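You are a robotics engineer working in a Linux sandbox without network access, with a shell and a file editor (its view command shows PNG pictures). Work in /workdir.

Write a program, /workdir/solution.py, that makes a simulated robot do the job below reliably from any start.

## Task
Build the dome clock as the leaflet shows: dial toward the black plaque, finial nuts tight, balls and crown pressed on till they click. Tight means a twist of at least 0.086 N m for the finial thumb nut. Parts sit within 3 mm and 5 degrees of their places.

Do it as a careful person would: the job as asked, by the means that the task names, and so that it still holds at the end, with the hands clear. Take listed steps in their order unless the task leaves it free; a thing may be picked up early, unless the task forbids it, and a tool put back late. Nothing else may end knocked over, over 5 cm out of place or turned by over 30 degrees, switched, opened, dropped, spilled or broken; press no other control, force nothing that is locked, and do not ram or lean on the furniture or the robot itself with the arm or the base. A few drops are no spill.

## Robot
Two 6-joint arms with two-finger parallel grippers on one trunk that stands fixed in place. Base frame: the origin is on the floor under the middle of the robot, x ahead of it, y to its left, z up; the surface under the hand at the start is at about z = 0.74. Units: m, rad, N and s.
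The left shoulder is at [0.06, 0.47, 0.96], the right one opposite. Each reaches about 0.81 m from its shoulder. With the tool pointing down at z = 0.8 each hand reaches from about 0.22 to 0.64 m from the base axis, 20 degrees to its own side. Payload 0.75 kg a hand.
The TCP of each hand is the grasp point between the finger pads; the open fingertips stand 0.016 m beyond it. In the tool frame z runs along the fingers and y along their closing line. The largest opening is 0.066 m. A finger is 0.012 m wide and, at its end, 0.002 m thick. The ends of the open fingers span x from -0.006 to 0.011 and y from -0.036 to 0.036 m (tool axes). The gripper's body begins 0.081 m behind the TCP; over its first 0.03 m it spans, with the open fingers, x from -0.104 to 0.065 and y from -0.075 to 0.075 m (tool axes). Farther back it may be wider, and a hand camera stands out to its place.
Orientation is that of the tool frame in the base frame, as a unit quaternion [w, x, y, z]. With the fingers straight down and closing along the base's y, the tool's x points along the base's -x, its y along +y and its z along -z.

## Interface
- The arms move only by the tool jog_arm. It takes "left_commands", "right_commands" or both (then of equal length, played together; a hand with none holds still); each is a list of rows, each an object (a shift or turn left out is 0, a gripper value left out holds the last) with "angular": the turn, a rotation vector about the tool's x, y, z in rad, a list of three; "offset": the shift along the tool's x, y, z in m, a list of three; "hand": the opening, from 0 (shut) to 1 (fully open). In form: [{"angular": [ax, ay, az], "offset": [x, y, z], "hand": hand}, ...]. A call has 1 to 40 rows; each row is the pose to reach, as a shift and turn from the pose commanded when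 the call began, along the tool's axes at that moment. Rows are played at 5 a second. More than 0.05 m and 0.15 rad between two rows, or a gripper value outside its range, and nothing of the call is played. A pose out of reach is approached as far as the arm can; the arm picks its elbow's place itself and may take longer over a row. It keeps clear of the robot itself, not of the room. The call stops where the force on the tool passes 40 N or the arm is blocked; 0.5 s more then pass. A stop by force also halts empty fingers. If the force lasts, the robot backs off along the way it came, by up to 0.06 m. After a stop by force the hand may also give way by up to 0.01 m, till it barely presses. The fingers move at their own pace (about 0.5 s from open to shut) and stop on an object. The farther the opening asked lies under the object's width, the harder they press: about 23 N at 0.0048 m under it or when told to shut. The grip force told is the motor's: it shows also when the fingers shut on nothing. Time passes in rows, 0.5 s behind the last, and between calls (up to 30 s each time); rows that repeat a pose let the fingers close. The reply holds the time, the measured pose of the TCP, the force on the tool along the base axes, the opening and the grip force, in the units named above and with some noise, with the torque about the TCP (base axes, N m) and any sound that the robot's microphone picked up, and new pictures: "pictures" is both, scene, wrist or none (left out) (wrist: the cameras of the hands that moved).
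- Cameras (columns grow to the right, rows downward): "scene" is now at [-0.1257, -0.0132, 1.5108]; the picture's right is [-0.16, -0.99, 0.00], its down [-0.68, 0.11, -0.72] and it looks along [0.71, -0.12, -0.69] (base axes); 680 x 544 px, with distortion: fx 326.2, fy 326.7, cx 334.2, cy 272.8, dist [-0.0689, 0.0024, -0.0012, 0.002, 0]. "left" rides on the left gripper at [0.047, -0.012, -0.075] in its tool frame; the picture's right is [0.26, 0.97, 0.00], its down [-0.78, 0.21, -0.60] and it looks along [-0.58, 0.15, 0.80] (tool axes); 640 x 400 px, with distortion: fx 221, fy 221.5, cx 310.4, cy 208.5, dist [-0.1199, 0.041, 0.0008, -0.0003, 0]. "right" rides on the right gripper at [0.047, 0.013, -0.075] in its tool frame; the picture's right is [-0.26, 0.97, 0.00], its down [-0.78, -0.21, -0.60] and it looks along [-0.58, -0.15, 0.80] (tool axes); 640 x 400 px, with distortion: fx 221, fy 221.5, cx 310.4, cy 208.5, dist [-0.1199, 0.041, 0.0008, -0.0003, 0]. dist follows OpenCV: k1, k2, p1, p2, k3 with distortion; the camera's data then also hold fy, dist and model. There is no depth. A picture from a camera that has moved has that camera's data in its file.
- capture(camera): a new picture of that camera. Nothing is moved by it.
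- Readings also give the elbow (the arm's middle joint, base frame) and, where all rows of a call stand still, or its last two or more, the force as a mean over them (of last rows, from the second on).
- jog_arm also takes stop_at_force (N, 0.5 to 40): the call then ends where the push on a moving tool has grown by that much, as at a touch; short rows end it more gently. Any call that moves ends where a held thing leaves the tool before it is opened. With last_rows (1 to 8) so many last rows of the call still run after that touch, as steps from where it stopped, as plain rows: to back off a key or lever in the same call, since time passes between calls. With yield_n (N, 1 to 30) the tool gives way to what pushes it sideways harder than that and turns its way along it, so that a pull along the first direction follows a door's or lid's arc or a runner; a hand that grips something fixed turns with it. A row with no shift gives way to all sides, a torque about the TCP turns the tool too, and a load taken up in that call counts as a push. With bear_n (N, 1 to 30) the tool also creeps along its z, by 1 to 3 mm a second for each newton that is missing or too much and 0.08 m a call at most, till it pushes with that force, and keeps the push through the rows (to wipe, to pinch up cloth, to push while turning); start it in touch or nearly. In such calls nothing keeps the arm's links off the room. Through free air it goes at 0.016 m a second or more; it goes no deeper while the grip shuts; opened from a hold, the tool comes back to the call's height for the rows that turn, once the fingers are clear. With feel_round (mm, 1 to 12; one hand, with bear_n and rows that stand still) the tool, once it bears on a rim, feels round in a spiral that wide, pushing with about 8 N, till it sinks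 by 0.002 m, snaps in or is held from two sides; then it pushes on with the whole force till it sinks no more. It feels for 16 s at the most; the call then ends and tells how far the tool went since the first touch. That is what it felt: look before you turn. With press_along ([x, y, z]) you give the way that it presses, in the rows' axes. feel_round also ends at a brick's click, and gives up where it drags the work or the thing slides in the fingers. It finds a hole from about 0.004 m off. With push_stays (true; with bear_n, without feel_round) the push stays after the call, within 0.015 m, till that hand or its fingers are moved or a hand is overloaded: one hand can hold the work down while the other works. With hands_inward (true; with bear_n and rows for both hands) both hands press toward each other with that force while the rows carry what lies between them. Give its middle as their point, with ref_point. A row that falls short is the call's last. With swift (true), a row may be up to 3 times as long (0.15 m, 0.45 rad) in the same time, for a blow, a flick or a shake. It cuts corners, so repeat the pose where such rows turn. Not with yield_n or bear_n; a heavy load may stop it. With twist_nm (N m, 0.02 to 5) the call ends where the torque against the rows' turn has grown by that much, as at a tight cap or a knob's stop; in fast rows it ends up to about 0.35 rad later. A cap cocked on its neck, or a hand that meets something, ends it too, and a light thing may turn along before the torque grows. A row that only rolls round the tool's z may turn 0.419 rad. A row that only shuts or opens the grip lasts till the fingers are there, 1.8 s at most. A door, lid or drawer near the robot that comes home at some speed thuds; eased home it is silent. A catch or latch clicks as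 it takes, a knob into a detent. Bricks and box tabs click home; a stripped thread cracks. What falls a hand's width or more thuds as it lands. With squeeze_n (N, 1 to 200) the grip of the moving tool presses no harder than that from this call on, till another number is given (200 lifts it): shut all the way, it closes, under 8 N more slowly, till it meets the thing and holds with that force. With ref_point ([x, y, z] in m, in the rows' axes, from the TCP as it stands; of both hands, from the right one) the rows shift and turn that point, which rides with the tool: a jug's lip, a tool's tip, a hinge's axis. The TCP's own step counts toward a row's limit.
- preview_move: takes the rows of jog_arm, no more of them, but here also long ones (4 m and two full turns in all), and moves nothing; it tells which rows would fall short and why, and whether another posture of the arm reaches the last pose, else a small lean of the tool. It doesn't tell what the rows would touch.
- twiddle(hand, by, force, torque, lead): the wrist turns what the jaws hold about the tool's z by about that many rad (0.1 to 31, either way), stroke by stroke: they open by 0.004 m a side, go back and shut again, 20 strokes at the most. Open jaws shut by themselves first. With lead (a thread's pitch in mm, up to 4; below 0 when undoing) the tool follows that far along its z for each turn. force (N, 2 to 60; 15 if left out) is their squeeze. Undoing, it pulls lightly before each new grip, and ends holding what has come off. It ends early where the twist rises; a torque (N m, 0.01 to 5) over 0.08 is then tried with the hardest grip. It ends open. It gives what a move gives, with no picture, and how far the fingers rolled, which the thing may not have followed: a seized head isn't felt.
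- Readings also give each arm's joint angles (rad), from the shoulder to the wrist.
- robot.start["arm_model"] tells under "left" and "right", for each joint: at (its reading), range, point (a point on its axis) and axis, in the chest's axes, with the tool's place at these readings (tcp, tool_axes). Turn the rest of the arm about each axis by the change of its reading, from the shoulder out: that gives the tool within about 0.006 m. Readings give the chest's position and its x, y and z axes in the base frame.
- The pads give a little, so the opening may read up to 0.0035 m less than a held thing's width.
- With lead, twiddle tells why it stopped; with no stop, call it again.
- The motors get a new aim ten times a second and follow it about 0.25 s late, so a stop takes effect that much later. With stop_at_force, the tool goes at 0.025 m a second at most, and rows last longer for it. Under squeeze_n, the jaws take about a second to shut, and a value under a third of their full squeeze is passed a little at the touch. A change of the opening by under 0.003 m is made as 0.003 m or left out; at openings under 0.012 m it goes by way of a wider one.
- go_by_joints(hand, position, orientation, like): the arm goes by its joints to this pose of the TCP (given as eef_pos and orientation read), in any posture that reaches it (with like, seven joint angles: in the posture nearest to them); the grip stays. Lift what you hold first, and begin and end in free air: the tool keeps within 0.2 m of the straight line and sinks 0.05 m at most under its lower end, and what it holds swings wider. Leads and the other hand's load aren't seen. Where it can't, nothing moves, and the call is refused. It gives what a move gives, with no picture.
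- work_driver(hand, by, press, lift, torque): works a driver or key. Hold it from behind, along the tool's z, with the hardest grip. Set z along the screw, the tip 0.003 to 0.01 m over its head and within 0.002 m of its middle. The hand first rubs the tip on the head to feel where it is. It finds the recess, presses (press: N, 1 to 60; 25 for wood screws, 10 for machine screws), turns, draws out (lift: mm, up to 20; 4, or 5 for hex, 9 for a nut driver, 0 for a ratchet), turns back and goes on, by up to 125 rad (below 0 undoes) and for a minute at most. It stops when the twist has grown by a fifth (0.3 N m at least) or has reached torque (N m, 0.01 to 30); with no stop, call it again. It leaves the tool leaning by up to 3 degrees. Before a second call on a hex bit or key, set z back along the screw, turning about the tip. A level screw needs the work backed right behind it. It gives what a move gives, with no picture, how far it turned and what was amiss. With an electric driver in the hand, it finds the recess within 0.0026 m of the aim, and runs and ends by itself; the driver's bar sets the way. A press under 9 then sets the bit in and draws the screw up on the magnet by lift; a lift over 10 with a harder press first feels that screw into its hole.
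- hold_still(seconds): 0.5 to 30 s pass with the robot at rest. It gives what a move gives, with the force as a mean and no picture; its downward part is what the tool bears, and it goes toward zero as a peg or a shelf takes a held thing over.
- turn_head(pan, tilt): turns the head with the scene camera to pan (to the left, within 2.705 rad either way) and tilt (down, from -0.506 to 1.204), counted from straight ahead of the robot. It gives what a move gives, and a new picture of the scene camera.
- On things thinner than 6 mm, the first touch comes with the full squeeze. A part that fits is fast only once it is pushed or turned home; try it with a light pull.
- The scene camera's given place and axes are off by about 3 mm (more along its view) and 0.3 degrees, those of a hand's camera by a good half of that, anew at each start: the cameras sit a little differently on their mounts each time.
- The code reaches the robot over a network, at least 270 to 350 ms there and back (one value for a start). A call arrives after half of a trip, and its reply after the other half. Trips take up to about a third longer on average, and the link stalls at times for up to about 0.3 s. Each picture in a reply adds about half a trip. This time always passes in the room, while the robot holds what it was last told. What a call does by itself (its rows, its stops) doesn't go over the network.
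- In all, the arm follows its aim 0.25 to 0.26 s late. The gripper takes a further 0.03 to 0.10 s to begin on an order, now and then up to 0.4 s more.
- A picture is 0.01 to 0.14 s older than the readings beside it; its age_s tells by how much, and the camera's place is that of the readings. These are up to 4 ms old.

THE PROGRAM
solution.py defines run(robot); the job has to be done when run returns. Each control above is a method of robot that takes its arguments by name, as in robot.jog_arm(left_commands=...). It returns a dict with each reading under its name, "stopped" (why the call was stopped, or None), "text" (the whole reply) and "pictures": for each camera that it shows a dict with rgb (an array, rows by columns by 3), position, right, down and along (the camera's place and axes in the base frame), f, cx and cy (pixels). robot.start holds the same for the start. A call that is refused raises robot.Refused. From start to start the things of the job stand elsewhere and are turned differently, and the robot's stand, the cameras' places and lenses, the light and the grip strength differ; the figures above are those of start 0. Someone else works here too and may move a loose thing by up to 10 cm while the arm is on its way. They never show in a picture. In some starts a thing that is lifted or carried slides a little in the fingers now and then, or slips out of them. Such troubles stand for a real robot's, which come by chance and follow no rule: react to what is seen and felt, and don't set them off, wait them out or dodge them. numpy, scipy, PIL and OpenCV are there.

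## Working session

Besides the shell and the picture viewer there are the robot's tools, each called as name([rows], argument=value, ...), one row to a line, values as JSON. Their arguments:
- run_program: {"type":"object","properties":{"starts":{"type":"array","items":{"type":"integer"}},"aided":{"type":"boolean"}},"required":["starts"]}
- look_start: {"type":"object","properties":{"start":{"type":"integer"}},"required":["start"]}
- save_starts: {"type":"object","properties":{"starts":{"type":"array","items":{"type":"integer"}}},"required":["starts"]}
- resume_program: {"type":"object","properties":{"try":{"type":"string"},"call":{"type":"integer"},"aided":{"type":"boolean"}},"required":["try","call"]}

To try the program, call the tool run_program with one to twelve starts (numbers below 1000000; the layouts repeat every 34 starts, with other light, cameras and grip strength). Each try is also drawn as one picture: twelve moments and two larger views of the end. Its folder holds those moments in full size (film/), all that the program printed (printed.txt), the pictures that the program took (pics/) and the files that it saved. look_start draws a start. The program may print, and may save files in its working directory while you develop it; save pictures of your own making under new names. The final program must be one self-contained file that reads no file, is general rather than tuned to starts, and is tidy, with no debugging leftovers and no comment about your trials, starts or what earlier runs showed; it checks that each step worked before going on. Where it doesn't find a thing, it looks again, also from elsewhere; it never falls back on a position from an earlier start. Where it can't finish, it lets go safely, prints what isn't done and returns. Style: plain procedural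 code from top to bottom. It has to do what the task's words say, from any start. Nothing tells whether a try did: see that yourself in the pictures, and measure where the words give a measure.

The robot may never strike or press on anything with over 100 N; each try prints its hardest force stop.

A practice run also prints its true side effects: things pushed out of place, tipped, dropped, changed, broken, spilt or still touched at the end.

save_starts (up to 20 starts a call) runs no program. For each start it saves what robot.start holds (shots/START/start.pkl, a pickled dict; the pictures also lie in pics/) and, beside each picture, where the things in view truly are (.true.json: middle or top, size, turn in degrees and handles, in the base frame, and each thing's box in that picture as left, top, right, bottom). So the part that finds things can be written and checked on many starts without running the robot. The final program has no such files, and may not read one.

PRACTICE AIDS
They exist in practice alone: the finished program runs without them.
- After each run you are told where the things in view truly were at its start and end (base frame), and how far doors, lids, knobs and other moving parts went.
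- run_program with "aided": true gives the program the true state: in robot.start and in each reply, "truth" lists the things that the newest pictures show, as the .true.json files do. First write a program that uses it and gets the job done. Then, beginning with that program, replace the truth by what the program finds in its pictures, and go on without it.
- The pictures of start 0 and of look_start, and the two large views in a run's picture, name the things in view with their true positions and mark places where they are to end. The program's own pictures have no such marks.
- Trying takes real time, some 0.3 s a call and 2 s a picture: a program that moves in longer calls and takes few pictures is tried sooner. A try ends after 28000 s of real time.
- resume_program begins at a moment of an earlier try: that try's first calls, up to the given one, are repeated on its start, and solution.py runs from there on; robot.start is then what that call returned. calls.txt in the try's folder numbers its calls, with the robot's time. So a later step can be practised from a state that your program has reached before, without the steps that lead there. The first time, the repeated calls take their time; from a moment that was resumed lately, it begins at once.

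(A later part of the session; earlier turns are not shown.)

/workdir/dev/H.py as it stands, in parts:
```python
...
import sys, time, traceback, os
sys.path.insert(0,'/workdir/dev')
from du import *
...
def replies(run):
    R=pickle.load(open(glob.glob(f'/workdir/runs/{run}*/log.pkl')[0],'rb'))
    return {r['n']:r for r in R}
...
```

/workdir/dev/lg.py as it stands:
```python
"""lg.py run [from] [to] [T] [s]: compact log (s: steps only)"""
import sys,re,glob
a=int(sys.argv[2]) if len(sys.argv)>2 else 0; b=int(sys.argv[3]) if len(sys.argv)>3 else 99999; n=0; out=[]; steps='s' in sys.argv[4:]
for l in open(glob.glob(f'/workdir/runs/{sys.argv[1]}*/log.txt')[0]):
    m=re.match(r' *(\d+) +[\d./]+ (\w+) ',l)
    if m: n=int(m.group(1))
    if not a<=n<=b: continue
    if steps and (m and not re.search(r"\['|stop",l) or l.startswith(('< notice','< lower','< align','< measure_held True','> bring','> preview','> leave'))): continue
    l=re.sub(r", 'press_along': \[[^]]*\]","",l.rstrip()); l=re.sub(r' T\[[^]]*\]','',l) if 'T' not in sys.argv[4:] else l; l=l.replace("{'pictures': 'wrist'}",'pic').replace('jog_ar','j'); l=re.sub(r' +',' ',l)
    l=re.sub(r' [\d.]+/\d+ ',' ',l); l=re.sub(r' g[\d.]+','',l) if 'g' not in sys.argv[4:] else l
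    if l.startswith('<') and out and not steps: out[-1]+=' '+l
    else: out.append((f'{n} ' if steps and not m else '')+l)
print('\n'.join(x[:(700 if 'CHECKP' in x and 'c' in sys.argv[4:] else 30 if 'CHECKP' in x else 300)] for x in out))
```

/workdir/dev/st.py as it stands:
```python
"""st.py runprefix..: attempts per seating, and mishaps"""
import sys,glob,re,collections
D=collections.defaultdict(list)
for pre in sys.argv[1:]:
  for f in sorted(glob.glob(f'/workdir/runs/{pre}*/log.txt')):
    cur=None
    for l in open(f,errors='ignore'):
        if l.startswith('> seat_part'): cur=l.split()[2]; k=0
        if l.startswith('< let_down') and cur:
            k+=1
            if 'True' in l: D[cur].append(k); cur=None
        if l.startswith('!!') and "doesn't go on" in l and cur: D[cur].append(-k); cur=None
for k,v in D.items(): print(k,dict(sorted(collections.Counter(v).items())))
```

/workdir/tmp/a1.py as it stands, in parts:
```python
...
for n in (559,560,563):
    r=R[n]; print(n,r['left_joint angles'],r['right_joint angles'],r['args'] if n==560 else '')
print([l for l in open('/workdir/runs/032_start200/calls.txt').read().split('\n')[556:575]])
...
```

run_program(starts=[310,331,314,315,322,327,328,329,330,332,333,334], aided=true)

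```text
start 310: the program ran to its end; ended at 2306 s after 1265 calls; force stops 0; side effects: none; picture: runs/038_start310/film.png
truly, at the start (base frame, m): clock base middle [0.391, -0.087, 0.796], turned 161.0 degrees; pendulum middle [0.564, -0.042, 0.772], turned -177.0 degrees; clock pillar middle [0.459, 0.255, 0.783], turned -72.0 degrees; clock pillar middle [0.476, 0.202, 0.783], turned -72.0 degrees; clock platform middle [0.525, 0.24, 0.766], turned -72.0 degrees; clock movement middle [0.659, -0.195, 0.776], turned -153.0 degrees; glass dome middle [0.55, -0.393, 0.851], turned -161.0 degrees; pendulum ball middle [0.314, 0.285, 0.749], turned 170.0 degrees; pendulum ball middle [0.567, 0.042, 0.75], turned -104.0 degrees; pendulum ball middle [0.326, 0.155, 0.749], turned 122.0 degrees; pendulum ball middle [0.277, 0.087, 0.749], turned -60.0 degrees; finial thumb nut middle [0.34, -0.393, 0.748], turned -88.0 degrees; finial thumb nut middle [0.249, -0.034, 0.748], turned -10.0 degrees; clock crown middle [0.26, -0.361, 0.748], turned 144.0 degrees; clock parts board middle [0.485, 0.174, 0.751], turned -72.0 degrees; crown block middle [0.31, -0.29, 0.749], turned -90.0 degrees
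truly, at the end (base frame, m): clock base middle [0.299, -0.028, 0.796], turned 137.0 degrees; pendulum middle [0.298, -0.029, 0.8], turned -133.0 degrees; clock pillar middle [0.335, -0.062, 0.803], turned -98.0 degrees; clock pillar middle [0.263, 0.005, 0.803], turned -105.0 degrees; clock platform middle [0.299, -0.029, 0.844], turned -42.0 degrees; clock movement middle [0.3, -0.027, 0.878], turned 138.0 degrees; glass dome middle [0.298, -0.027, 0.871], turned -114.0 degrees; pendulum ball middle [0.273, -0.03, 0.796], turned 107.0 degrees; pendulum ball middle [0.323, -0.028, 0.796], turned -139.0 degrees; pendulum ball middle [0.299, -0.054, 0.796], turned -123.0 degrees; pendulum ball middle [0.297, -0.004, 0.796], turned -33.0 degrees; finial thumb nut middle [0.262, 0.005, 0.856], turned -67.0 degrees; finial thumb nut middle [0.334, -0.062, 0.856], turned -54.0 degrees; clock crown middle [0.298, -0.029, 0.922], turned -100.0 degrees; crown block middle [0.31, -0.29, 0.749], turned -90.0 degrees
calls 1261 sim 2306 real 2075

start 331: the program ran to its end; ended at 2394 s after 1360 calls; force stops 0; side effects: none; picture: runs/038_start331/film.png
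truly, at the start (base frame, m): clock base middle [0.491, -0.057, 0.796], turned -153.0 degrees; pendulum middle [0.277, 0.326, 0.772], turned -94.0 degrees; clock pillar middle [0.44, 0.328, 0.783], turned -62.0 degrees; clock pillar middle [0.466, 0.279, 0.783], turned -62.0 degrees; clock platform middle [0.507, 0.325, 0.766], turned -62.0 degrees; clock movement middle [0.326, -0.186, 0.776], turned 44.0 degrees; glass dome middle [0.556, -0.459, 0.851], turned 149.0 degrees; pendulum ball middle [0.351, -0.01, 0.749], turned 78.0 degrees; pendulum ball middle [0.546, 0.099, 0.75], turned 0.0 degrees; pendulum ball middle [0.316, 0.215, 0.749], turned -165.0 degrees; pendulum ball middle [0.354, 0.074, 0.749], turned -54.0 degrees; finial thumb nut middle [0.281, 0.033, 0.748], turned 113.0 degrees; finial thumb nut middle [0.645, -0.24, 0.748], turned 44.0 degrees; clock crown middle [0.276, -0.396, 0.748], turned -72.0 degrees; crown block middle [0.31, -0.34, 0.749], turned -90.0 degrees; clock parts board middle [0.479, 0.253, 0.751], turned -62.0 degrees
truly, at the end (base frame, m): clock base middle [0.298, 0.017, 0.796], turned -142.0 degrees; pendulum middle [0.299, 0.016, 0.8], turned 129.0 degrees; clock pillar middle [0.261, -0.014, 0.803], turned -113.0 degrees; clock pillar middle [0.338, 0.047, 0.803], turned -87.0 degrees; clock platform middle [0.299, 0.016, 0.844], turned -142.0 degrees; clock movement middle [0.297, 0.018, 0.878], turned -142.0 degrees; glass dome middle [0.299, 0.017, 0.871], turned -140.0 degrees; pendulum ball middle [0.302, 0.041, 0.796], turned -175.0 degrees; pendulum ball middle [0.324, 0.013, 0.796], turned -52.0 degrees; pendulum ball middle [0.274, 0.018, 0.796], turned 129.0 degrees; pendulum ball middle [0.297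, -0.009, 0.796], turned -163.0 degrees; finial thumb nut middle [0.337, 0.047, 0.856], turned -169.0 degrees; finial thumb nut middle [0.261, -0.014, 0.856], turned -58.0 degrees; clock crown middle [0.298, 0.016, 0.922], turned -83.0 degrees; crown block middle [0.31, -0.34, 0.749], turned -90.0 degrees
!! 70 At placing the base: the ball slipped from the fingers.
!! 720 At the pillars: the pillar slipped from the fingers.
calls 1359 sim 2394 real 2221

start 314: the program ran to its end; ended at 1583 s after 845 calls; force stops 0; side effects: clock platform is still touched; picture: runs/038_start314/film.png
truly, at the start (base frame, m): clock base middle [0.497, 0.106, 0.796], turned -41.0 degrees; pendulum middle [0.556, 0.366, 0.772], turned -99.0 degrees; clock pillar middle [0.4, 0.5, 0.783], turned -90.0 degrees; clock pillar middle [0.4, 0.444, 0.783], turned -90.0 degrees; clock platform middle [0.458, 0.465, 0.766], turned -90.0 degrees; clock movement middle [0.287, 0.031, 0.776], turned 37.0 degrees; glass dome middle [0.465, -0.253, 0.851], turned -159.0 degrees; pendulum ball middle [0.43, 0.27, 0.749], turned 83.0 degrees; pendulum ball middle [0.531, 0.264, 0.749], turned -111.0 degrees; pendulum ball middle [0.297, 0.191, 0.749], turned -143.0 degrees; pendulum ball middle [0.266, 0.491, 0.749], turned 123.0 degrees; finial thumb nut middle [0.466, -0.092, 0.748], turned -163.0 degrees; finial thumb nut middle [0.225, -0.088, 0.748], turned -72.0 degrees; clock crown middle [0.327, -0.219, 0.748], turned -122.0 degrees; crown block middle [0.31, -0.14, 0.749], turned -90.0 degrees; clock parts board middle [0.4, 0.415, 0.751], turned -90.0 degrees
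truly, at the end (base frame, m): clock base middle [0.304, -0.013, 0.796], turned -56.0 degrees; pendulum middle [0.304, -0.012, 0.8], turned -146.0 degrees; clock pillar middle [0.332, -0.053, 0.803], turned -162.0 degrees; clock pillar middle [0.277, 0.028, 0.803], turned -148.0 degrees; clock platform middle [0.208, 0.456, 1.112], turned -6.0 degrees; clock movement middle [0.365, 0.228, 0.776], turned 60.0 degrees; glass dome middle [0.465, -0.253, 0.851], turned -159.0 degrees; pendulum ball middle [0.3, -0.037, 0.796], turned 122.0 degrees; pendulum ball middle [0.329, -0.017, 0.796], turned -107.0 degrees; pendulum ball middle [0.309, 0.012, 0.796], turned -7.0 degrees; pendulum ball middle [0.28, -0.008, 0.796], turned 36.0 degrees; finial thumb nut middle [0.466, -0.092, 0.748], turned -163.0 degrees; finial thumb nut middle [0.268, 0.135, 0.748], turned -69.0 degrees; clock crown middle [0.327, -0.219, 0.748], turned -122.0 degrees; crown block middle [0.31, -0.14, 0.749], turned -90.0 degrees; clock parts board middle [0.4, 0.415, 0.751], turned -90.0 degrees
!! 801 At the platform: the platform doesn't go on.
!! 812 At the platform: no hand can bring the platform to its place.
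!! 823 At the platform: no hand can bring the platform to its place.
!! 834 At the platform: no hand can bring the platform to its place.
!! 845 At the platform: no hand can bring the platform to its place.
FAILED at the platform
calls 845 sim 1582 real 1475

start 315: the program ran to its end; ended at 2317 s after 1264 calls; force stops 0; side effects: none; picture: runs/038_start315/film.png
truly, at the start (base frame, m): clock base middle [0.466, 0.134, 0.796], turned -179.0 degrees; pendulum middle [0.538, 0.451, 0.772], turned 167.0 degrees; clock pillar middle [0.376, 0.452, 0.783], turned -85.0 degrees; clock pillar middle [0.38, 0.396, 0.783], turned -85.0 degrees; clock platform middle [0.436, 0.422, 0.766], turned -85.0 degrees; clock movement middle [0.323, 0.165, 0.776], turned 159.0 degrees; glass dome middle [0.559, -0.256, 0.851], turned -41.0 degrees; pendulum ball middle [0.293, 0.585, 0.749], turned 88.0 degrees; pendulum ball middle [0.428, 0.262, 0.757], turned 30.0 degrees; pendulum ball middle [0.521, 0.283, 0.749], turned 105.0 degrees; pendulum ball middle [0.258, 0.426, 0.749], turned -52.0 degrees; finial thumb nut middle [0.37, -0.201, 0.748], turned -57.0 degrees; finial thumb nut middle [0.321, -0.066, 0.748], turned -166.0 degrees; clock crown middle [0.323, -0.305, 0.748], turned -165.0 degrees; crown block middle [0.31, -0.19, 0.749], turned -90.0 degrees; clock parts board middle [0.383, 0.368, 0.751], turned -85.0 degrees
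truly, at the end (base frame, m): clock base middle [0.298, -0.017, 0.796], turned 126.0 degrees; pendulum middle [0.297, -0.018, 0.8], turned 127.0 degrees; clock pillar middle [0.326, -0.057, 0.803], turned 176.0 degrees; clock pillar middle [0.268, 0.022, 0.803], turned 176.0 degrees; clock platform middle [0.297, -0.018, 0.844], turned -53.0 degrees; clock movement middle [0.298, -0.016, 0.878], turned 126.0 degrees; glass dome middle [0.298, -0.018, 0.871], turned -4.0 degrees; pendulum ball middle [0.272, -0.014, 0.796], turned -10.0 degrees; pendulum ball middle [0.301, 0.007, 0.796], turned 82.0 degrees; pendulum ball middle [0.322, -0.021, 0.796], turned 1.0 degrees; pendulum ball middle [0.294, -0.043, 0.796], turned 2.0 degrees; finial thumb nut middle [0.268, 0.022, 0.856], turned -90.0 degrees; finial thumb nut middle [0.326, -0.058, 0.856], turned -73.0 degrees; clock crown middle [0.296, -0.017, 0.922], turned -88.0 degrees; clock parts board middle [0.382, 0.368, 0.751], turned -85.0 degrees
!! 169 At placing the base: the base is not where it was.
calls 1262 sim 2316 real 2101

start 322: the program ran to its end; ended at 2113 s after 1142 calls; force stops 0; side effects: none; picture: runs/038_start322/film.png
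truly, at the start (base frame, m): clock base middle [0.42, -0.036, 0.796], turned 87.0 degrees; pendulum middle [0.238, 0.31, 0.772], turned -97.0 degrees; clock pillar middle [0.381, 0.326, 0.783], turned -93.0 degrees; clock pillar middle [0.378, 0.27, 0.783], turned -93.0 degrees; clock platform middle [0.437, 0.288, 0.766], turned -93.0 degrees; clock movement middle [0.308, -0.22, 0.776], turned -9.0 degrees; glass dome middle [0.34, -0.443, 0.851], turned -131.0 degrees; pendulum ball middle [0.272, 0.051, 0.749], turned 167.0 degrees; pendulum ball middle [0.601, 0.301, 0.749], turned -2.0 degrees; pendulum ball middle [0.463, 0.072, 0.749], turned -171.0 degrees; pendulum ball middle [0.43, 0.438, 0.749], turned -33.0 degrees; finial thumb nut middle [0.222, 0.212, 0.748], turned 21.0 degrees; finial thumb nut middle [0.58, -0.147, 0.748], turned -84.0 degrees; clock crown middle [0.31, -0.089, 0.748], turned -91.0 degrees; crown block middle [0.31, -0.29, 0.749], turned -90.0 degrees; clock parts board middle [0.376, 0.241, 0.751], turned -93.0 degrees
truly, at the end (base frame, m): clock base middle [0.376, -0.008, 0.796], turned 85.0 degrees; pendulum middle [0.375, -0.009, 0.8], turned -5.0 degrees; clock pillar middle [0.37, -0.057, 0.803], turned 80.0 degrees; clock pillar middle [0.379, 0.041, 0.803], turned -116.0 degrees; clock platform middle [0.374, -0.008, 0.844], turned -96.0 degrees; clock movement middle [0.377, -0.007, 0.878], turned 84.0 degrees; glass dome middle [0.374, -0.006, 0.871], turned -77.0 degrees; pendulum ball middle [0.391, -0.028, 0.796], turned 157.0 degrees; pendulum ball middle [0.394, 0.007, 0.796], turned -112.0 degrees; pendulum ball middle [0.359, 0.011, 0.796], turned -117.0 degrees; pendulum ball middle [0.355, -0.025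, 0.796], turned 10.0 degrees; finial thumb nut middle [0.379, 0.04, 0.856], turned 150.0 degrees; finial thumb nut middle [0.37, -0.057, 0.856], turned -100.0 degrees; clock crown middle [0.375, -0.007, 0.922], turned -116.0 degrees; crown block middle [0.31, -0.29, 0.749], turned -90.0 degrees
calls 1141 sim 2113 real 1849

start 327: the program ran to its end; ended at 2352 s after 1317 calls; force stops 0; side effects: none; picture: runs/038_start327/film.png
truly, at the start (base frame, m): clock base middle [0.497, 0.124, 0.796], turned 170.0 degrees; pendulum middle [0.456, 0.641, 0.772], turned -165.0 degrees; clock pillar middle [0.4, 0.5, 0.783], turned -90.0 degrees; clock pillar middle [0.4, 0.444, 0.783], turned -90.0 degrees; clock platform middle [0.458, 0.465, 0.766], turned -90.0 degrees; clock movement middle [0.32, 0.197, 0.776], turned -164.0 degrees; glass dome middle [0.317, -0.292, 0.851], turned 94.0 degrees; pendulum ball middle [0.585, 0.365, 0.749], turned -168.0 degrees; pendulum ball middle [0.338, 0.406, 0.757], turned 22.0 degrees; pendulum ball middle [0.301, 0.138, 0.749], turned -27.0 degrees; pendulum ball middle [0.417, 0.262, 0.749], turned 150.0 degrees; finial thumb nut middle [0.5, -0.003, 0.748], turned 71.0 degrees; finial thumb nut middle [0.254, 0.111, 0.748], turned 10.0 degrees; clock crown middle [0.371, -0.139, 0.748], turned 18.0 degrees; crown block middle [0.31, -0.14, 0.749], turned -90.0 degrees; clock parts board middle [0.4, 0.415, 0.751], turned -90.0 degrees
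truly, at the end (base frame, m): clock base middle [0.309, -0.019, 0.796], turned 110.0 degrees; pendulum middle [0.309, -0.02, 0.8], turned 110.0 degrees; clock pillar middle [0.325, -0.065, 0.803], turned 153.0 degrees; clock pillar middle [0.292, 0.027, 0.803], turned 155.0 degrees; clock platform middle [0.308, -0.02, 0.844], turned 110.0 degrees; clock movement middle [0.31, -0.018, 0.878], turned 110.0 degrees; glass dome middle [0.308, -0.019, 0.871], turned 129.0 degrees; pendulum ball middle [0.331, -0.03, 0.796], turned 160.0 degrees; pendulum ball middle [0.286, -0.009, 0.796], turned -114.0 degrees; pendulum ball middle [0.319, 0.003, 0.796], turned -47.0 degrees; pendulum ball middle [0.298, -0.042, 0.796], turned 125.0 degrees; finial thumb nut middle [0.325, -0.066, 0.856], turned -177.0 degrees; finial thumb nut middle [0.291, 0.026, 0.856], turned -32.0 degrees; clock crown middle [0.308, -0.019, 0.922], turned 178.0 degrees; clock parts board middle [0.399, 0.415, 0.751], turned -90.0 degrees
!! 925 At the nuts: the nut is not where it was.
!! 954 At the nuts: the nut is not where it was.
calls 1316 sim 2352 real 2066

start 328: the program ran to its end; ended at 184 s after 65 calls; force stops 0; side effects: none; picture: runs/038_start328/film.png
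truly, at the start (base frame, m): clock base middle [0.525, 0.079, 0.796], turned 91.0 degrees; pendulum middle [0.51, 0.515, 0.772], turned -116.0 degrees; clock pillar middle [0.462, 0.379, 0.783], turned -86.0 degrees; clock pillar middle [0.466, 0.323, 0.783], turned -86.0 degrees; clock platform middle [0.522, 0.348, 0.766], turned -86.0 degrees; clock movement middle [0.299, -0.097, 0.776], turned -72.0 degrees; glass dome middle [0.525, -0.299, 0.851], turned -119.0 degrees; pendulum ball middle [0.277, 0.262, 0.749], turned 18.0 degrees; pendulum ball middle [0.307, 0.127, 0.749], turned -35.0 degrees; pendulum ball middle [0.23, 0.12, 0.749], turned -25.0 degrees; pendulum ball middle [0.379, -0.11, 0.749], turned 75.0 degrees; finial thumb nut middle [0.553, -0.161, 0.748], turned 5.0 degrees; finial thumb nut middle [0.344, -0.026, 0.748], turned -12.0 degrees; clock crown middle [0.448, -0.044, 0.748], turned 111.0 degrees; clock parts board middle [0.468, 0.294, 0.751], turned -86.0 degrees; crown block middle [0.31, -0.24, 0.749], turned -90.0 degrees
truly, at the end (base frame, m): clock base middle [0.525, 0.079, 0.796], turned 91.0 degrees; pendulum middle [0.51, 0.515, 0.772], turned -116.0 degrees; clock pillar middle [0.462, 0.379, 0.783], turned -86.0 degrees; clock pillar middle [0.466, 0.323, 0.783], turned -86.0 degrees; clock platform middle [0.522, 0.348, 0.766], turned -86.0 degrees; clock movement middle [0.299, -0.097, 0.776], turned -72.0 degrees; glass dome middle [0.525, -0.299, 0.851], turned -119.0 degrees; pendulum ball middle [0.277, 0.262, 0.749], turned 18.0 degrees; pendulum ball middle [0.307, 0.127, 0.749], turned -35.0 degrees; pendulum ball middle [0.23, 0.12, 0.749], turned -25.0 degrees; pendulum ball middle [0.379, -0.11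, 0.749], turned 75.0 degrees; finial thumb nut middle [0.553, -0.161, 0.748], turned 5.0 degrees; finial thumb nut middle [0.344, -0.026, 0.748], turned -12.0 degrees; clock crown middle [0.448, -0.044, 0.748], turned 111.0 degrees; crown block middle [0.31, -0.24, 0.749], turned -90.0 degrees
!! 59 At placing the base: the platform can't be moved out of the base's way.
!! 62 At placing the base: the platform can't be moved out of the base's way.
!! 63 At placing the base: the platform can't be moved out of the base's way.
!! 64 At placing the base: the platform can't be moved out of the base's way.
!! 65 At placing the base: the platform can't be moved out of the base's way.
FAILED at placing the base
calls 65 sim 184 real 378

start 329: the program ran to its end; ended at 2280 s after 1315 calls; force stops 0; side effects: none; picture: runs/038_start329/film.png
truly, at the start (base frame, m): clock base middle [0.487, -0.009, 0.796], turned 167.0 degrees; pendulum middle [0.456, 0.186, 0.772], turned 38.0 degrees; clock pillar middle [0.443, 0.438, 0.783], turned -90.0 degrees; clock pillar middle [0.443, 0.382, 0.783], turned -90.0 degrees; clock platform middle [0.501, 0.403, 0.766], turned -90.0 degrees; clock movement middle [0.308, 0.179, 0.776], turned -118.0 degrees; glass dome middle [0.525, -0.282, 0.851], turned 106.0 degrees; pendulum ball middle [0.592, 0.322, 0.749], turned 92.0 degrees; pendulum ball middle [0.412, 0.114, 0.749], turned 64.0 degrees; pendulum ball middle [0.569, 0.404, 0.749], turned -142.0 degrees; pendulum ball middle [0.393, 0.194, 0.749], turned -158.0 degrees; finial thumb nut middle [0.533, -0.148, 0.748], turned 123.0 degrees; finial thumb nut middle [0.341, 0.099, 0.748], turned -159.0 degrees; clock crown middle [0.29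, -0.218, 0.748], turned -58.0 degrees; crown block middle [0.36, -0.24, 0.749], turned -90.0 degrees; clock parts board middle [0.443, 0.353, 0.751], turned -90.0 degrees
truly, at the end (base frame, m): clock base middle [0.353, -0.013, 0.796], turned 135.0 degrees; pendulum middle [0.353, -0.014, 0.8], turned 135.0 degrees; clock pillar middle [0.387, -0.048, 0.803], turned 72.0 degrees; clock pillar middle [0.318, 0.021, 0.803], turned -134.0 degrees; clock platform middle [0.352, -0.014, 0.844], turned 135.0 degrees; clock movement middle [0.354, -0.011, 0.878], turned 135.0 degrees; glass dome middle [0.354, -0.014, 0.871], turned 151.0 degrees; pendulum ball middle [0.328, -0.014, 0.796], turned 107.0 degrees; pendulum ball middle [0.353, 0.011, 0.796], turned 52.0 degrees; pendulum ball middle [0.378, -0.014, 0.796], turned 169.0 degrees; pendulum ball middle [0.353, -0.039, 0.796], turned -156.0 degrees; finial thumb nut middle [0.318, 0.021, 0.856], turned 156.0 degrees; finial thumb nut middle [0.387, -0.049, 0.856], turned 78.0 degrees; clock crown middle [0.352, -0.013, 0.922], turned -94.0 degrees; crown block middle [0.36, -0.24, 0.749], turned -90.0 degrees
!! 851 At the nuts: the fingers have lost the nut.
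calls 1314 sim 2280 real 2085

start 330: the program ran to its end; ended at 2235 s after 1273 calls; force stops 0; side effects: none; picture: runs/038_start330/film.png
truly, at the start (base frame, m): clock base middle [0.591, 0.093, 0.796], turned -52.0 degrees; pendulum middle [0.391, 0.567, 0.772], turned -160.0 degrees; clock pillar middle [0.5, 0.45, 0.783], turned -90.0 degrees; clock pillar middle [0.5, 0.394, 0.783], turned -90.0 degrees; clock platform middle [0.558, 0.415, 0.766], turned -90.0 degrees; clock movement middle [0.362, 0.076, 0.776], turned 77.0 degrees; glass dome middle [0.633, -0.314, 0.851], turned 34.0 degrees; pendulum ball middle [0.623, 0.332, 0.749], turned 3.0 degrees; pendulum ball middle [0.343, 0.382, 0.749], turned -148.0 degrees; pendulum ball middle [0.35, 0.332, 0.749], turned -8.0 degrees; pendulum ball middle [0.424, 0.052, 0.749], turned -174.0 degrees; finial thumb nut middle [0.396, -0.264, 0.748], turned -31.0 degrees; finial thumb nut middle [0.473, -0.102, 0.748], turned 66.0 degrees; clock crown middle [0.63, -0.07, 0.748], turned -140.0 degrees; crown block middle [0.41, -0.19, 0.749], turned -90.0 degrees; clock parts board middle [0.5, 0.365, 0.751], turned -90.0 degrees
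truly, at the end (base frame, m): clock base middle [0.373, -0.006, 0.796], turned -87.0 degrees; pendulum middle [0.373, -0.006, 0.8], turned 93.0 degrees; clock pillar middle [0.376, -0.055, 0.803], turned 122.0 degrees; clock pillar middle [0.371, 0.043, 0.803], turned -147.0 degrees; clock platform middle [0.373, -0.006, 0.844], turned -87.0 degrees; clock movement middle [0.371, -0.006, 0.878], turned -87.0 degrees; glass dome middle [0.374, -0.005, 0.871], turned 82.0 degrees; pendulum ball middle [0.392, -0.023, 0.796], turned -53.0 degrees; pendulum ball middle [0.355, 0.011, 0.796], turned 53.0 degrees; pendulum ball middle [0.39, 0.013, 0.796], turned 117.0 degrees; pendulum ball middle [0.356, -0.024, 0.796], turned 154.0 degrees; finial thumb nut middle [0.371, 0.043, 0.856], turned -133.0 degrees; finial thumb nut middle [0.376, -0.055, 0.856], turned -105.0 degrees; clock crown middle [0.373, -0.006, 0.922], turned -92.0 degrees
calls 1270 sim 2235 real 1999

start 332: the program ran to its end; ended at 2088 s after 1152 calls; force stops 1, the hardest at 40 N; side effects: clock dome is still touched; picture: runs/038_start332/film.png
truly, at the start (base frame, m): clock base middle [0.572, 0.181, 0.796], turned -16.0 degrees; pendulum middle [0.367, 0.211, 0.772], turned -113.0 degrees; clock pillar middle [0.45, 0.5, 0.783], turned -90.0 degrees; clock pillar middle [0.45, 0.444, 0.783], turned -90.0 degrees; clock platform middle [0.508, 0.465, 0.766], turned -90.0 degrees; clock movement middle [0.335, 0.012, 0.776], turned 158.0 degrees; glass dome middle [0.628, -0.136, 0.851], turned -161.0 degrees; pendulum ball middle [0.316, 0.504, 0.749], turned -31.0 degrees; pendulum ball middle [0.663, 0.328, 0.749], turned 180.0 degrees; pendulum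 ball middle [0.306, 0.29, 0.749], turned -5.0 degrees; pendulum ball middle [0.576, 0.401, 0.749], turned 161.0 degrees; finial thumb nut middle [0.297, 0.195, 0.748], turned -7.0 degrees; finial thumb nut middle [0.389, -0.264, 0.748], turned -84.0 degrees; clock crown middle [0.309, 0.112, 0.748], turned -132.0 degrees; crown block middle [0.36, -0.14, 0.749], turned -90.0 degrees; clock parts board middle [0.45, 0.415, 0.751], turned -90.0 degrees
truly, at the end (base frame, m): clock base middle [0.343, 0.014, 0.796], turned -81.0 degrees; pendulum middle [0.344, 0.014, 0.8], turned -171.0 degrees; clock pillar middle [0.352, -0.035, 0.803], turned -172.0 degrees; clock pillar middle [0.337, 0.062, 0.803], turned -141.0 degrees; clock platform middle [0.344, 0.014, 0.844], turned 99.0 degrees; clock movement middle [0.343, 0.014, 0.878], turned -81.0 degrees; glass dome middle [0.569, -0.079, 0.949], turned -154.0 degrees; pendulum ball middle [0.329, -0.006, 0.796], turned -130.0 degrees; pendulum ball middle [0.364, -0.001, 0.796], turned 142.0 degrees; pendulum ball middle [0.324, 0.029, 0.796], turned -113.0 degrees; pendulum ball middle [0.359, 0.034, 0.796], turned 6.0 degrees; finial thumb nut middle [0.337, 0.062, 0.856], turned 150.0 degrees; finial thumb nut middle [0.351, -0.035, 0.856], turned -121.0 degrees; clock crown middle [0.345, 0.014, 0.922], turned 145.0 degrees; crown block middle [0.36, -0.14, 0.749], turned -90.0 degrees; leaflet middle [0.82, 0.205, 0.873], turned -99.0 degrees
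!! 974 At the nuts: the fingers have lost the nut.
!! 1147 At the dome: the right arm was stopped on its way.
!! 1148 At the dome: the right arm has no clear way.
!! 1149 At the dome: the right arm has no clear way.
!! 1150 At the dome: the right arm has no clear way.
!! 1151 At the dome: the right arm has no clear way.
FAILED at the dome
calls 1151 sim 2088 real 1927

start 333: the program ran to its end; ended at 2168 s after 1184 calls; force stops 0; side effects: none; picture: runs/038_start333/film.png
truly, at the start (base frame, m): clock base middle [0.348, 0.027, 0.796], turned -18.0 degrees; pendulum middle [0.263, 0.277, 0.772], turned -4.0 degrees; clock pillar middle [0.4, 0.35, 0.783], turned -90.0 degrees; clock pillar middle [0.4, 0.294, 0.783], turned -90.0 degrees; clock platform middle [0.458, 0.315, 0.766], turned -90.0 degrees; clock movement middle [0.51, -0.098, 0.776], turned 176.0 degrees; glass dome middle [0.512, -0.336, 0.851], turned -164.0 degrees; pendulum ball middle [0.533, 0.319, 0.749], turned 66.0 degrees; pendulum ball middle [0.613, 0.105, 0.749], turned -21.0 degrees; pendulum ball middle [0.254, 0.429, 0.749], turned 73.0 degrees; pendulum ball middle [0.569, 0.149, 0.749], turned -72.0 degrees; finial thumb nut middle [0.218, 0.063, 0.748], turned 2.0 degrees; finial thumb nut middle [0.298, -0.401, 0.748], turned -69.0 degrees; clock crown middle [0.486, -0.045, 0.748], turned -166.0 degrees; clock parts board middle [0.4, 0.265, 0.751], turned -90.0 degrees; crown block middle [0.31, -0.29, 0.749], turned -90.0 degrees
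truly, at the end (base frame, m): clock base middle [0.302, 0.004, 0.796], turned -90.0 degrees; pendulum middle [0.303, 0.003, 0.8], turned 0.0 degrees; clock pillar middle [0.304, -0.045, 0.803], turned -135.0 degrees; clock pillar middle [0.303, 0.053, 0.803], turned -122.0 degrees; clock platform middle [0.303, 0.003, 0.844], turned -90.0 degrees; clock movement middle [0.302, 0.003, 0.878], turned -90.0 degrees; glass dome middle [0.304, 0.005, 0.871], turned -119.0 degrees; pendulum ball middle [0.286, -0.014, 0.796], turned 82.0 degrees; pendulum ball middle [0.321, -0.014, 0.796], turned -35.0 degrees; pendulum ball middle [0.286, 0.021, 0.796], turned -54.0 degrees; finial thumb nut middle [0.303, 0.053, 0.856], turned -143.0 degrees; finial thumb nut middle [0.303, -0.045, 0.856], turned -109.0 degrees; clock crown middle [0.304, 0.003, 0.922], turned -145.0 degrees; crown block middle [0.31, -0.29, 0.749], turned -90.0 degrees
!! 936 At the nuts: the fingers have lost the nut.
calls 1181 sim 2167 real 2008

start 334: the program ran to its end; ended at 2552 s after 1308 calls; force stops 0; side effects: none; picture: runs/038_start334/film.png
truly, at the start (base frame, m): clock base middle [0.472, -0.036, 0.796], turned -85.0 degrees; pendulum middle [0.637, 0.042, 0.772], turned -71.0 degrees; clock pillar middle [0.519, 0.323, 0.783], turned -107.0 degrees; clock pillar middle [0.503, 0.27, 0.783], turned -107.0 degrees; clock platform middle [0.565, 0.273, 0.766], turned -107.0 degrees; clock movement middle [0.617, -0.092, 0.776], turned 143.0 degrees; glass dome middle [0.523, -0.275, 0.851], turned 58.0 degrees; pendulum ball middle [0.313, -0.069, 0.749], turned -78.0 degrees; pendulum ball middle [0.321, 0.068, 0.749], turned 134.0 degrees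; pendulum ball middle [0.35, 0.185, 0.749], turned 178.0 degrees; pendulum ball middle [0.294, 0.153, 0.749], turned -68.0 degrees; finial thumb nut middle [0.351, 0.0, 0.748], turned 171.0 degrees; finial thumb nut middle [0.369, -0.22, 0.748], turned -87.0 degrees; clock crown middle [0.361, -0.435, 0.748], turned -76.0 degrees; crown block middle [0.36, -0.34, 0.749], turned -90.0 degrees; clock parts board middle [0.495, 0.242, 0.751], turned -107.0 degrees
truly, at the end (base frame, m): clock base middle [0.349, 0.02, 0.796], turned -113.0 degrees; pendulum middle [0.35, 0.02, 0.8], turned -23.0 degrees; clock pillar middle [0.331, -0.025, 0.803], turned -159.0 degrees; clock pillar middle [0.369, 0.064, 0.803], turned -127.0 degrees; clock platform middle [0.35, 0.02, 0.844], turned -113.0 degrees; clock movement middle [0.348, 0.021, 0.878], turned -113.0 degrees; glass dome middle [0.35, 0.021, 0.871], turned 110.0 degrees; pendulum ball middle [0.359, -0.004, 0.796], turned -107.0 degrees; pendulum ball middle [0.341, 0.043, 0.796], turned -24.0 degrees; pendulum ball middle [0.373, 0.029, 0.796], turned -73.0 degrees; pendulum ball middle [0.327, 0.01, 0.796], turned 101.0 degrees; finial thumb nut middle [0.331, -0.025, 0.856], turned 142.0 degrees; finial thumb nut middle [0.369, 0.065, 0.856], turned -102.0 degrees; clock crown middle [0.35, 0.02, 0.922], turned -145.0 degrees; crown block middle [0.36, -0.34, 0.749], turned -90.0 degrees
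!! 583 At turning the pendulum true: the pendulum is not where it was.
!! 614 At turning the pendulum true: the pendulum is not where it was.
calls 1307 sim 2552 real 2236
```

```bash
cd /workdir; python dev/st.py 038; python dev/lg.py 038_start314 625 812 | cut -c1-200 | grep -v "^ *[0-9]* j[0-9]* [LR] [^<]*$" | head -70
```

```text
pendulum {1: 11}
ball {1: 44}
pillar {1: 22}
platform {-13: 1, 1: 8, 2: 1, 3: 1}
nut {1: 17, 2: 2, 6: 1}
movement {1: 9, 2: 1}
crown {1: 10}
dome {1: 9}
CHECKPOINT 5 626 | base:l [308
## the platform
> settle_base 0.2618
 628 go_by_0 L [297.4 9.3 912.4] F[2.5, -5.3, 0.1] w66.0
 630 go_by_0 L [379.5 50.8 874.4] F[-4.6, 3.6, -0.1] w66.0
 632 go_by_0 L [ 213.7 459.2 1116.3] F[1.0, -0.2, 2.0] w66.0
 633 go_by_0 R [295.5 -74.6 896.6] F[-2.5, -2.3, 1.0] w66.0
 635 go_by_0 R [370.1 -33.3 895.7] F[-4.7, -5.2, 0.1] w66.0
 636 j1 R [370.1 -33.4 895.7] F[-5.0, -4.9, -0.2] w66.0 pic < notice base block dome crown nut2 < notice base block crown nut2 < notice board base platform movement nut1 nut2 < notice board base movem
> seat_part platform base [2] 0.0150 0.0700
> preview <l c0.7 lean0 lean0>
 637 go_by_0 R [ 214.7 -450.9 1112.9] F[1.5, 0.2, 2.3] w66.0
 638 go_by_0 L [308.3 -13.9 897.3] F[-3.0, 5.6, 0.4] w66.0
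 639 j1 L [308.6 -14.4 896.8] F[-1.7, 6.2, -0.4] w66.0 pic < notice base block crown nut2
> take platform <l c0.7 lean0 lean0>
 640 go_by_0 L [461.4 463.4 850.7] F[4.1, -0.3, -0.4] w66.0
 641 j1 L [460.8 463.7 850.8] F[3.4, 0.3, -1.5] w66.0 pic < notice board base platform movement crown nut2
 644 j1 L [460.9 463.3 805.8] F[0.3, 0.1, 0.8] w40.0 pic < notice board base platform nut2
 648 j2 L [460.1 463.4 770.3] F[0.0, 0.5, 1.1] w40.0 < lower True miss [1. 0.1 0.2]
 652 j1 L [459.2 463.5 849.2] F[-0.2, 0.4, -3.6] w27.2 pic < measure_held True [ 4.9 -0.3 10.4]y0.1t179.4
> bring platform <l c0.7 lean0 lean0> [308.3 -9.7 837.8]y126.3t0.0
 653 go_by_0 L [308.6 -14.2 916.2] F[-4.1, 6.8, -2.2] w27.2
 654 j1 L [308.8 -14.5 916.4] F[-3.1, 5.9, -1.2] w27.2 pic < notice base block nut2 < measure_held True [ 4.8 -0.1 10.5]y-0.1t179.1
 656 j1 L [310.3 -13.6 884.1] F[0.2, 0.9, -0.1] w27.2 pic < notice base nut2 < measure_held True [ 4.9 0. 10.7]y-0.2t178.8
> let_down left [311.5 -13.9 848.4]y126.1t178.8 0.0150 0.0000
 659 j2 L [311.6 -13.2 867.1] F[-0.3, 0.1, 0.4] w27.2 < lower True miss [ -0.1 -0.7 -18.7]
 662 j2 L [312.8 -15. 863.3] F[-2.2, 3.5, 9.5] w27.2 < lower False miss [ -1.4 1.1 -14.9]
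 663 j3 L [312.9 -14.9 863.3] F[0.9, -0.1, 7.8] w27.2 < let_down False miss [ -1.4 1.1 -14.9] short 0.0 q3 0.98
 666 j1 L [312.4 -14.2 891.1] F[-0.1, 0.3, -0.1] w27.2 pic < notice base nut2 < measure_held True [ 5.1 -0.1 10.1]y-0.1t178.3
> let_down left [312. -14.2 847.7]y126.3t178.3 0.0150 0.0000
 669 j2 L [311.9 -14.1 866.4] F[0.4, -0.5, 0.5] w27.2 < lower True miss [ -0. -0.2 -18.6]
 671 j2 L [312.6 -15.1 863.3] F[1.8, -0.7, 8.7] w27.2 < lower False miss [ -0.8 0.9 -15.5]
 672 j3 L [312.6 -15. 863.3] F[0.6, -0.6, 9.6] w27.2 < let_down False miss [ -0.8 0.8 -15.5] short 0.0 q3 0.96
 675 j1 L [312.2 -15.6 890.3] F[-0.1, 0.0, 0.3] w27.2 pic < notice base block nut2 < measure_held True [ 5.2 -0.1 10.1]y0.1t177.8
> let_down left [311.9 -14.5 847.6]y126.5t177.8 0.0150 0.0000
 678 j2 L [311.3 -14.8 865.4] F[0.2, -1.3, 0.5] w27.2 < lower True miss [ 0.5 0.3 -17.8]
 681 j2 L [311.2 -15.5 857.5] F[0.7, -0.2, 4.5] w27.3 < lower False miss [ 0.6 1.1 -9.9]
 683 j3 L [311.3 -15.5 855.8] F[-1.0, 0.7, 8.7] w27.2 < let_down False miss [ 0.5 1. -8.2] short 0.0 q3 0.95
 686 j1 L [312.2 -13.7 884.8] F[0.4, -1.3, 0.1] w27.2 pic < notice base nut2 < measure_held True [ 5.4 -0.1 9.6]y0.1t174.7
> let_down left [311.5 -12. 847.8]y126.6t174.7 0.0150 0.0000
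 691 j2 L [310.9 -11.7 865.4] F[1.0, -1.0, 0.2] w27.2 < lower True miss [ 0.5 -0.3 -17.6]
 693 j2 L [312.2 -13.7 863.2] F[0.4, 1.2, 7.6] w27.2 < lower False miss [ -0.9 1.8 -15.4]
 694 j3 L [312.2 -13.5 863.2] F[-1.5, 3.2, 6.5] w27.2 < let_down False miss [ -0.9 1.6 -15.4] short 0.0 q3 1.17
 697 j1 L [310.4 -12.4 887.2] F[0.6, -0.1, 0.1] w27.2 pic < notice base block nut2 < measure_held True [ 5.3 -0.2 9.5]y0.1t175.2
> let_down left [310.2 -13. 847.7]y126.6t175.2 0.0150 0.0000
 700 j2 L [310.2 -13.5 866.4] F[-0.4, -0.7, 0.0] w27.2 < lower True miss [ -0. 0.6 -18.7]
 703 j2 L [310.3 -14.4 857. ] F[0.4, -0.9, 5.1] w27.2 < lower False miss [-0.2 1.5 -9.3]
 704 j3 L [310.3 -14.1 856.1] F[-0.3, 1.9, 7.9] w27.2 < let_down False miss [-0.1 1.3 -8.4] short 0.0 q3 1.17
 707 j1 L [310. -13.9 887.4] F[0.4, -0.2, 1.1] w27.2 pic < notice base block nut2 < measure_held True [5.3 0. 9.4]y0.2t167.6
> let_down left [309.7 -13.8 848.1]y126.6t167.6 0.0150 0.0000
 712 j2 L [309.2 -15. 867.4] F[1.1, -1.3, 0.5] w27.2 < lower True miss [ 0.4 1.2 -19.3]
 715 j2 L [308.9 -14.4 860.8] F[-1.1, 3.1, 7.5] w27.2 < lower False miss [ 0.7 0.7 -12.7]
 717 j3 L [308.6 -13.8 856. ] F[-2.2, 2.3, 7.5] w27.2 < let_down False miss [ 1. -0. -7.9] short 0.0 q3 1.33
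 720 j1 L [310.1 -14.2 889.9] F[0.1, -1.1, 0.6] w27.2 pic < notice base block dome < measure_held True [5. 0.2 9.6]y0.2t160.6
> let_down left [310.4 -12.6 848.4]y126.6t160.6 0.0150 0.0000
 725 j2 L [310.2 -12.8 867.9] F[0.8, -0.1, 0.6] w27.2 < lower True miss [ 0.2 0.2 -19.5]
 727 j2 L [309.8 -13.2 862.9] F[-1.6, 3.1, 10.1] w27.2 < lower False miss [ 0.5 0.6 -14.5]
 728 j3 L [309.8 -13.2 862.9] F[-1.3, 0.6, 11.2] w27.2 < let_down False miss [ 0.5 0.6 -14.5] short 0.0 q3 1.47
 731 j1 L [310.5 -12.9 888.8] F[0.0, -0.5, 0.4] w27.2 pic < notice base block dome < measure_held True [5.3 0.1 9.2]y0.3t160.7
> let_down left [311.5 -11.3 848.2]y126.7t160.7 0.0150 0.0000
 734 j2 L [311.1 -10.9 866.5] F[-0.5, -0.3, 1.0] w27.2 < lower True miss [ 0.3 -0.4 -18.3]
 736 j2 L [312.2 -12.9 863.5] F[-0.8, 0.5, 7.2] w27.2 < lower False miss [ -0.8 1.6 -15.3]
 737 j3 L [312.2 -12.9 863.5] F[-0.3, -0.6, 7.4] w27.2 < let_down False miss [ -0.9 1.6 -15.3] short 0.0 q3 1.47
 740 j1 L [312.2 -12. 889.1] F[0.8, -0.2, 0.4] w27.2 pic < notice base block dome < measure_held True [5.3 0.1 9.1]y0.4t161.0
> let_down left [307.9 -10. 848.1]y126.8t161.0 0.0150 0.0000
 743 j2 L [308.2 -10.4 866.3] F[0.4, 0.0, -0.7] w27.2 < lower True miss [ -0.3 0.6 -18.2]
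 747 j2 L [308.9 -13.5 855.6] F[-1.0, 1.7, 8.0] w27.2 < lower False miss [-1.1 3.8 -7.5]
 748 j3 L [308.7 -12.5 855.7] F[0.1, 0.5, 6.7] w27.2 < let_down False miss [-0.8 2.8 -7.6] short 0.0 q3 1.49
 751 j1 L [306.6 -11.6 889.2] F[-2.4, 4.3, 0.5] w27.2 pic < notice base block dome < measure_held True [5.1 0.1 8.3]y0.4t152.7
> let_down left [307.2 -12.2 847.5]y126.9t152.7 0.0150 0.0000
```

```bash
cd /workdir; python dev/lg.py 038_start332 1125 1152 | cut -c1-260
```

```text
1125 go_by_0 L [263.4 17. 893. ] F[1.0, -0.1, 0.7] w65.4
1126 j1 L [264.2 18.2 891.3] F[-0.7, 0.5, 0.7] w65.4 pic < notice base block
1127 go_by_0 L [ 298.9 33.7 1012.2] F[-0.5, -0.3, -1.8] w65.4
1128 go_by_0 L [ 399.7 78. 1010.5] F[-5.9, 3.3, -1.4] w65.4
1129 go_by_0 L [433.6 94.2 866.1] F[1.1, -1.0, 1.0] w65.4
1130 j1 L [433.5 93.7 865.9] F[0.3, 0.1, 0.8] w65.4 pic < notice base block
> seat_part dome base [24] 0.0850 0.2050
> preview <r c0.9 lean40 lean40>
1131 go_by_0 L [ 209.4 462.3 1114.9] F[0.8, -1.0, 1.8] w65.4
1132 go_by_0 R [ 341.3 16.7 1126.4] F[-1.9, -4.7, -1.6] w65.4
1133 j1 R [ 341.6 17.1 1126.9] F[-2.2, -5.5, -2.2] w65.4 pic < notice board dome
> take dome <r c0.9 lean40 lean40>
1134 go_by_0 R [ 631.3 -138.3 1043.7] F[-5.7, -3.4, -3.0] w65.4
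1135 j1 R [ 631.6 -137.8 1043.9] F[-5.8, -4.8, -2.0] w65.4 pic < notice dome
1136 j2 R [ 631.6 -136.8 1044.5] F[-2.2, -0.7, -1.4] w36.5
1137 j4 R [ 627.4 -130.5 999.2] F[7.4, 3.8, 0.9] w36.5
1138 j1 R [ 627.3 -130.6 999.2] F[5.7, 4.7, 0.2] w36.5 pic < notice dome
1139 j2 R [ 626.9 -131. 983.8] F[1.0, 0.9, 2.9] w36.5
1140 j3 R [ 627. -131.4 973.4] F[0.2, 0.4, 1.2] w36.5
1141 j2 R [ 627.3 -131.5 968.6] F[-0.5, -0.8, 1.5] w36.5
1142 j2 R [ 628.2 -129.8 965.5] F[0.1, 1.2, 0.7] w36.5 < lower True miss [-0.3 -1.7 -1.7]
1143 j2 R [ 628.8 -131. 964.4] F[0.1, 0.2, 4.6] w23.2
1144 j4 R [ 626.7 -132.4 967.9] F[-1.0, 0.2, -6.3] w23.2
1145 j7 R [ 628.4 -132.1 1036. ] F[-7.7, -5.9, -6.0] w23.2
1146 j1 R [ 628.4 -131.9 1036. ] F[-7.3, -4.9, -6.6] w23.2 pic < measure_held True [145.5 0.4 171.4]y-142.9t139.8
> bring dome <r c0.9 lean40 lean40> [344.9 17.8 759.6]y24.0t0.0
1147 go_by_0 R [ 544.2 -52.6 1034.6] F[0.0, -4.2, -4.7] w23.2 stopped (right hand): the force on the tool passed its limit at 40 N (the readings are from after the stop); the commanded pose is now the measured one ['stops so far: 1, the hardest at 40 N', 'stop
!! 1147 At the dome: the right arm was stopped on its way.
> stand_back
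1148 j2 R [ 553.3 -59.3 1040.1] F[-0.4, -0.2, -4.9] w23.2 ['stops so far: 1, the hardest at 40 N']
> take_stock
!! 1148 At the dome: the right arm has no clear way.
> stand_back
1149 j2 R [ 559.4 -63.5 1045.5] F[-0.7, -1.4, -4.8] w23.2 ['stops so far: 1, the hardest at 40 N']
> take_stock
!! 1149 At the dome: the right arm has no clear way.
> stand_back
1150 j2 R [ 566.3 -67.8 1052.4] F[-0.1, 1.1, -3.8] w23.2 ['stops so far: 1, the hardest at 40 N']
> take_stock
!! 1150 At the dome: the right arm has no clear way.
> stand_back
1151 j2 R [ 571.1 -71. 1062.8] F[-1.4, 0.0, -5.5] w23.2 ['stops so far: 1, the hardest at 40 N']
> take_stock
!! 1151 At the dome: the right arm has no clear way.
FAILED at the dome
CHECKPOINT fail 1151 | base:l 
calls 1151 sim 2088 real 1927
```

```bash
cd /workdir; grep -A1 "^1147" runs/038_start332/log.txt | cut -c1-900; cat > tmp/q.py <<'E'
import sys; sys.path.insert(0,'/workdir/dev')
from H import *
np.set_printoptions(precision=3,suppress=True,linewidth=160)
R=replies('038_start332')
for n in (1132,1146,1147,1148): print(n,R[n]['right_joint angles'],R[n]['args'] if n==1147 else '',R[n]['time'],R[n]['right_wrist_force'],R[n]['right_wrist_torque'])
print([ (t['name'],t['centre'],t['tilt']) for t in R[1146]['truth']])
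E
python tmp/q.py; ls runs/038_start332/film
```

```text
1147 2080.3/1916 go_by_0 R [ 544.2  -52.6 1034.6] F[0.0, -4.2, -4.7] T[0.04, 0.04, 0.0] w23.2 g33.2  stopped (right hand): the force on the tool passed its limit at 40 N (the readings are from after the stop); the commanded pose is now the measured one ['stops so far: 1, the hardest at 40 N', 'stopped (right hand): the force on the tool passed its limit at 40 N (the readings are from after the stop); the commanded pose is now the measured one']
!! 1147 At the dome: the right arm was stopped on its way.
1132 [1.112, 0.276, 0.0, 1.147, -0.19, 1.021, 0.201]  2056.7 [-1.9, -4.7, -1.6] [-0.04, 0.07, 0.04]
1146 [0.569, 0.672, 0.0, 0.792, -0.106, 0.977, 0.073]  2078.7 [-7.3, -4.9, -6.6] [0.05, -0.05, 0.03]
1147 [0.754, 0.649, 0.0, 0.803, -0.134, 1.089, 0.119] {'hand': 'right', 'position': [0.46493314940927327, -0.05440013337065158, 1.2354893212197993], 'orientation': [0.4193577929231285, -0.3130868551102473, 0.8406229730525456, 0.13953021123798415], 'like': [0.8385128020773815, 0.3672727902385521, 0.0, 0.7954727632030101, -0.14393459536506775, 1.1249308376794613, 0.12515543222206008]} 2080.3 [0.0, -4.2, -4.7] [0.04, 0.04, 0.0]
1148 [0.738, 0.651, 0.0, 0.789, -0.136, 1.087, 0.117]  2081.6 [-0.4, -0.2, -4.9] [-0.01, -0.03, -0.02]
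[('clock base', [0.343, 0.014, 0.796], 0), ('pendulum', [0.344, 0.014, 0.8], 0), ('clock pillar', [0.352, -0.035, 0.803], 0), ('clock pillar', [0.337, 0.062, 0.803], 0), ('clock platform', [0.344, 0.014, 0.844], 0), ('clock movement', [0.343, 0.014, 0.878], 0), ('glass dome', [0.627, -0.138, 0.922], 1), ('pendulum ball', [0.329, -0.006, 0.796], 0), ('pendulum ball', [0.364, -0.001, 0.796], 0), ('pendulum ball', [0.324, 0.029, 0.796], 0), ('pendulum ball', [0.359, 0.034, 0.796], 0), ('finial thumb nut', [0.337, 0.062, 0.856], 0), ('finial thumb nut', [0.351, -0.035, 0.856], 0), ('clock crown', [0.345, 0.014, 0.922], 0), ('crown block', [0.36, -0.14, 0.749], 0), ('clock parts board', [0.45, 0.415, 0.751], 0)]
00_0s.png
01_71s.png
02_133s.png
03_218s.png
04_343s.png
05_530s.png
06_809s.png
07_996s.png
08_1228s.png
09_1510s.png
10_1781s.png
11_2088s.png
```

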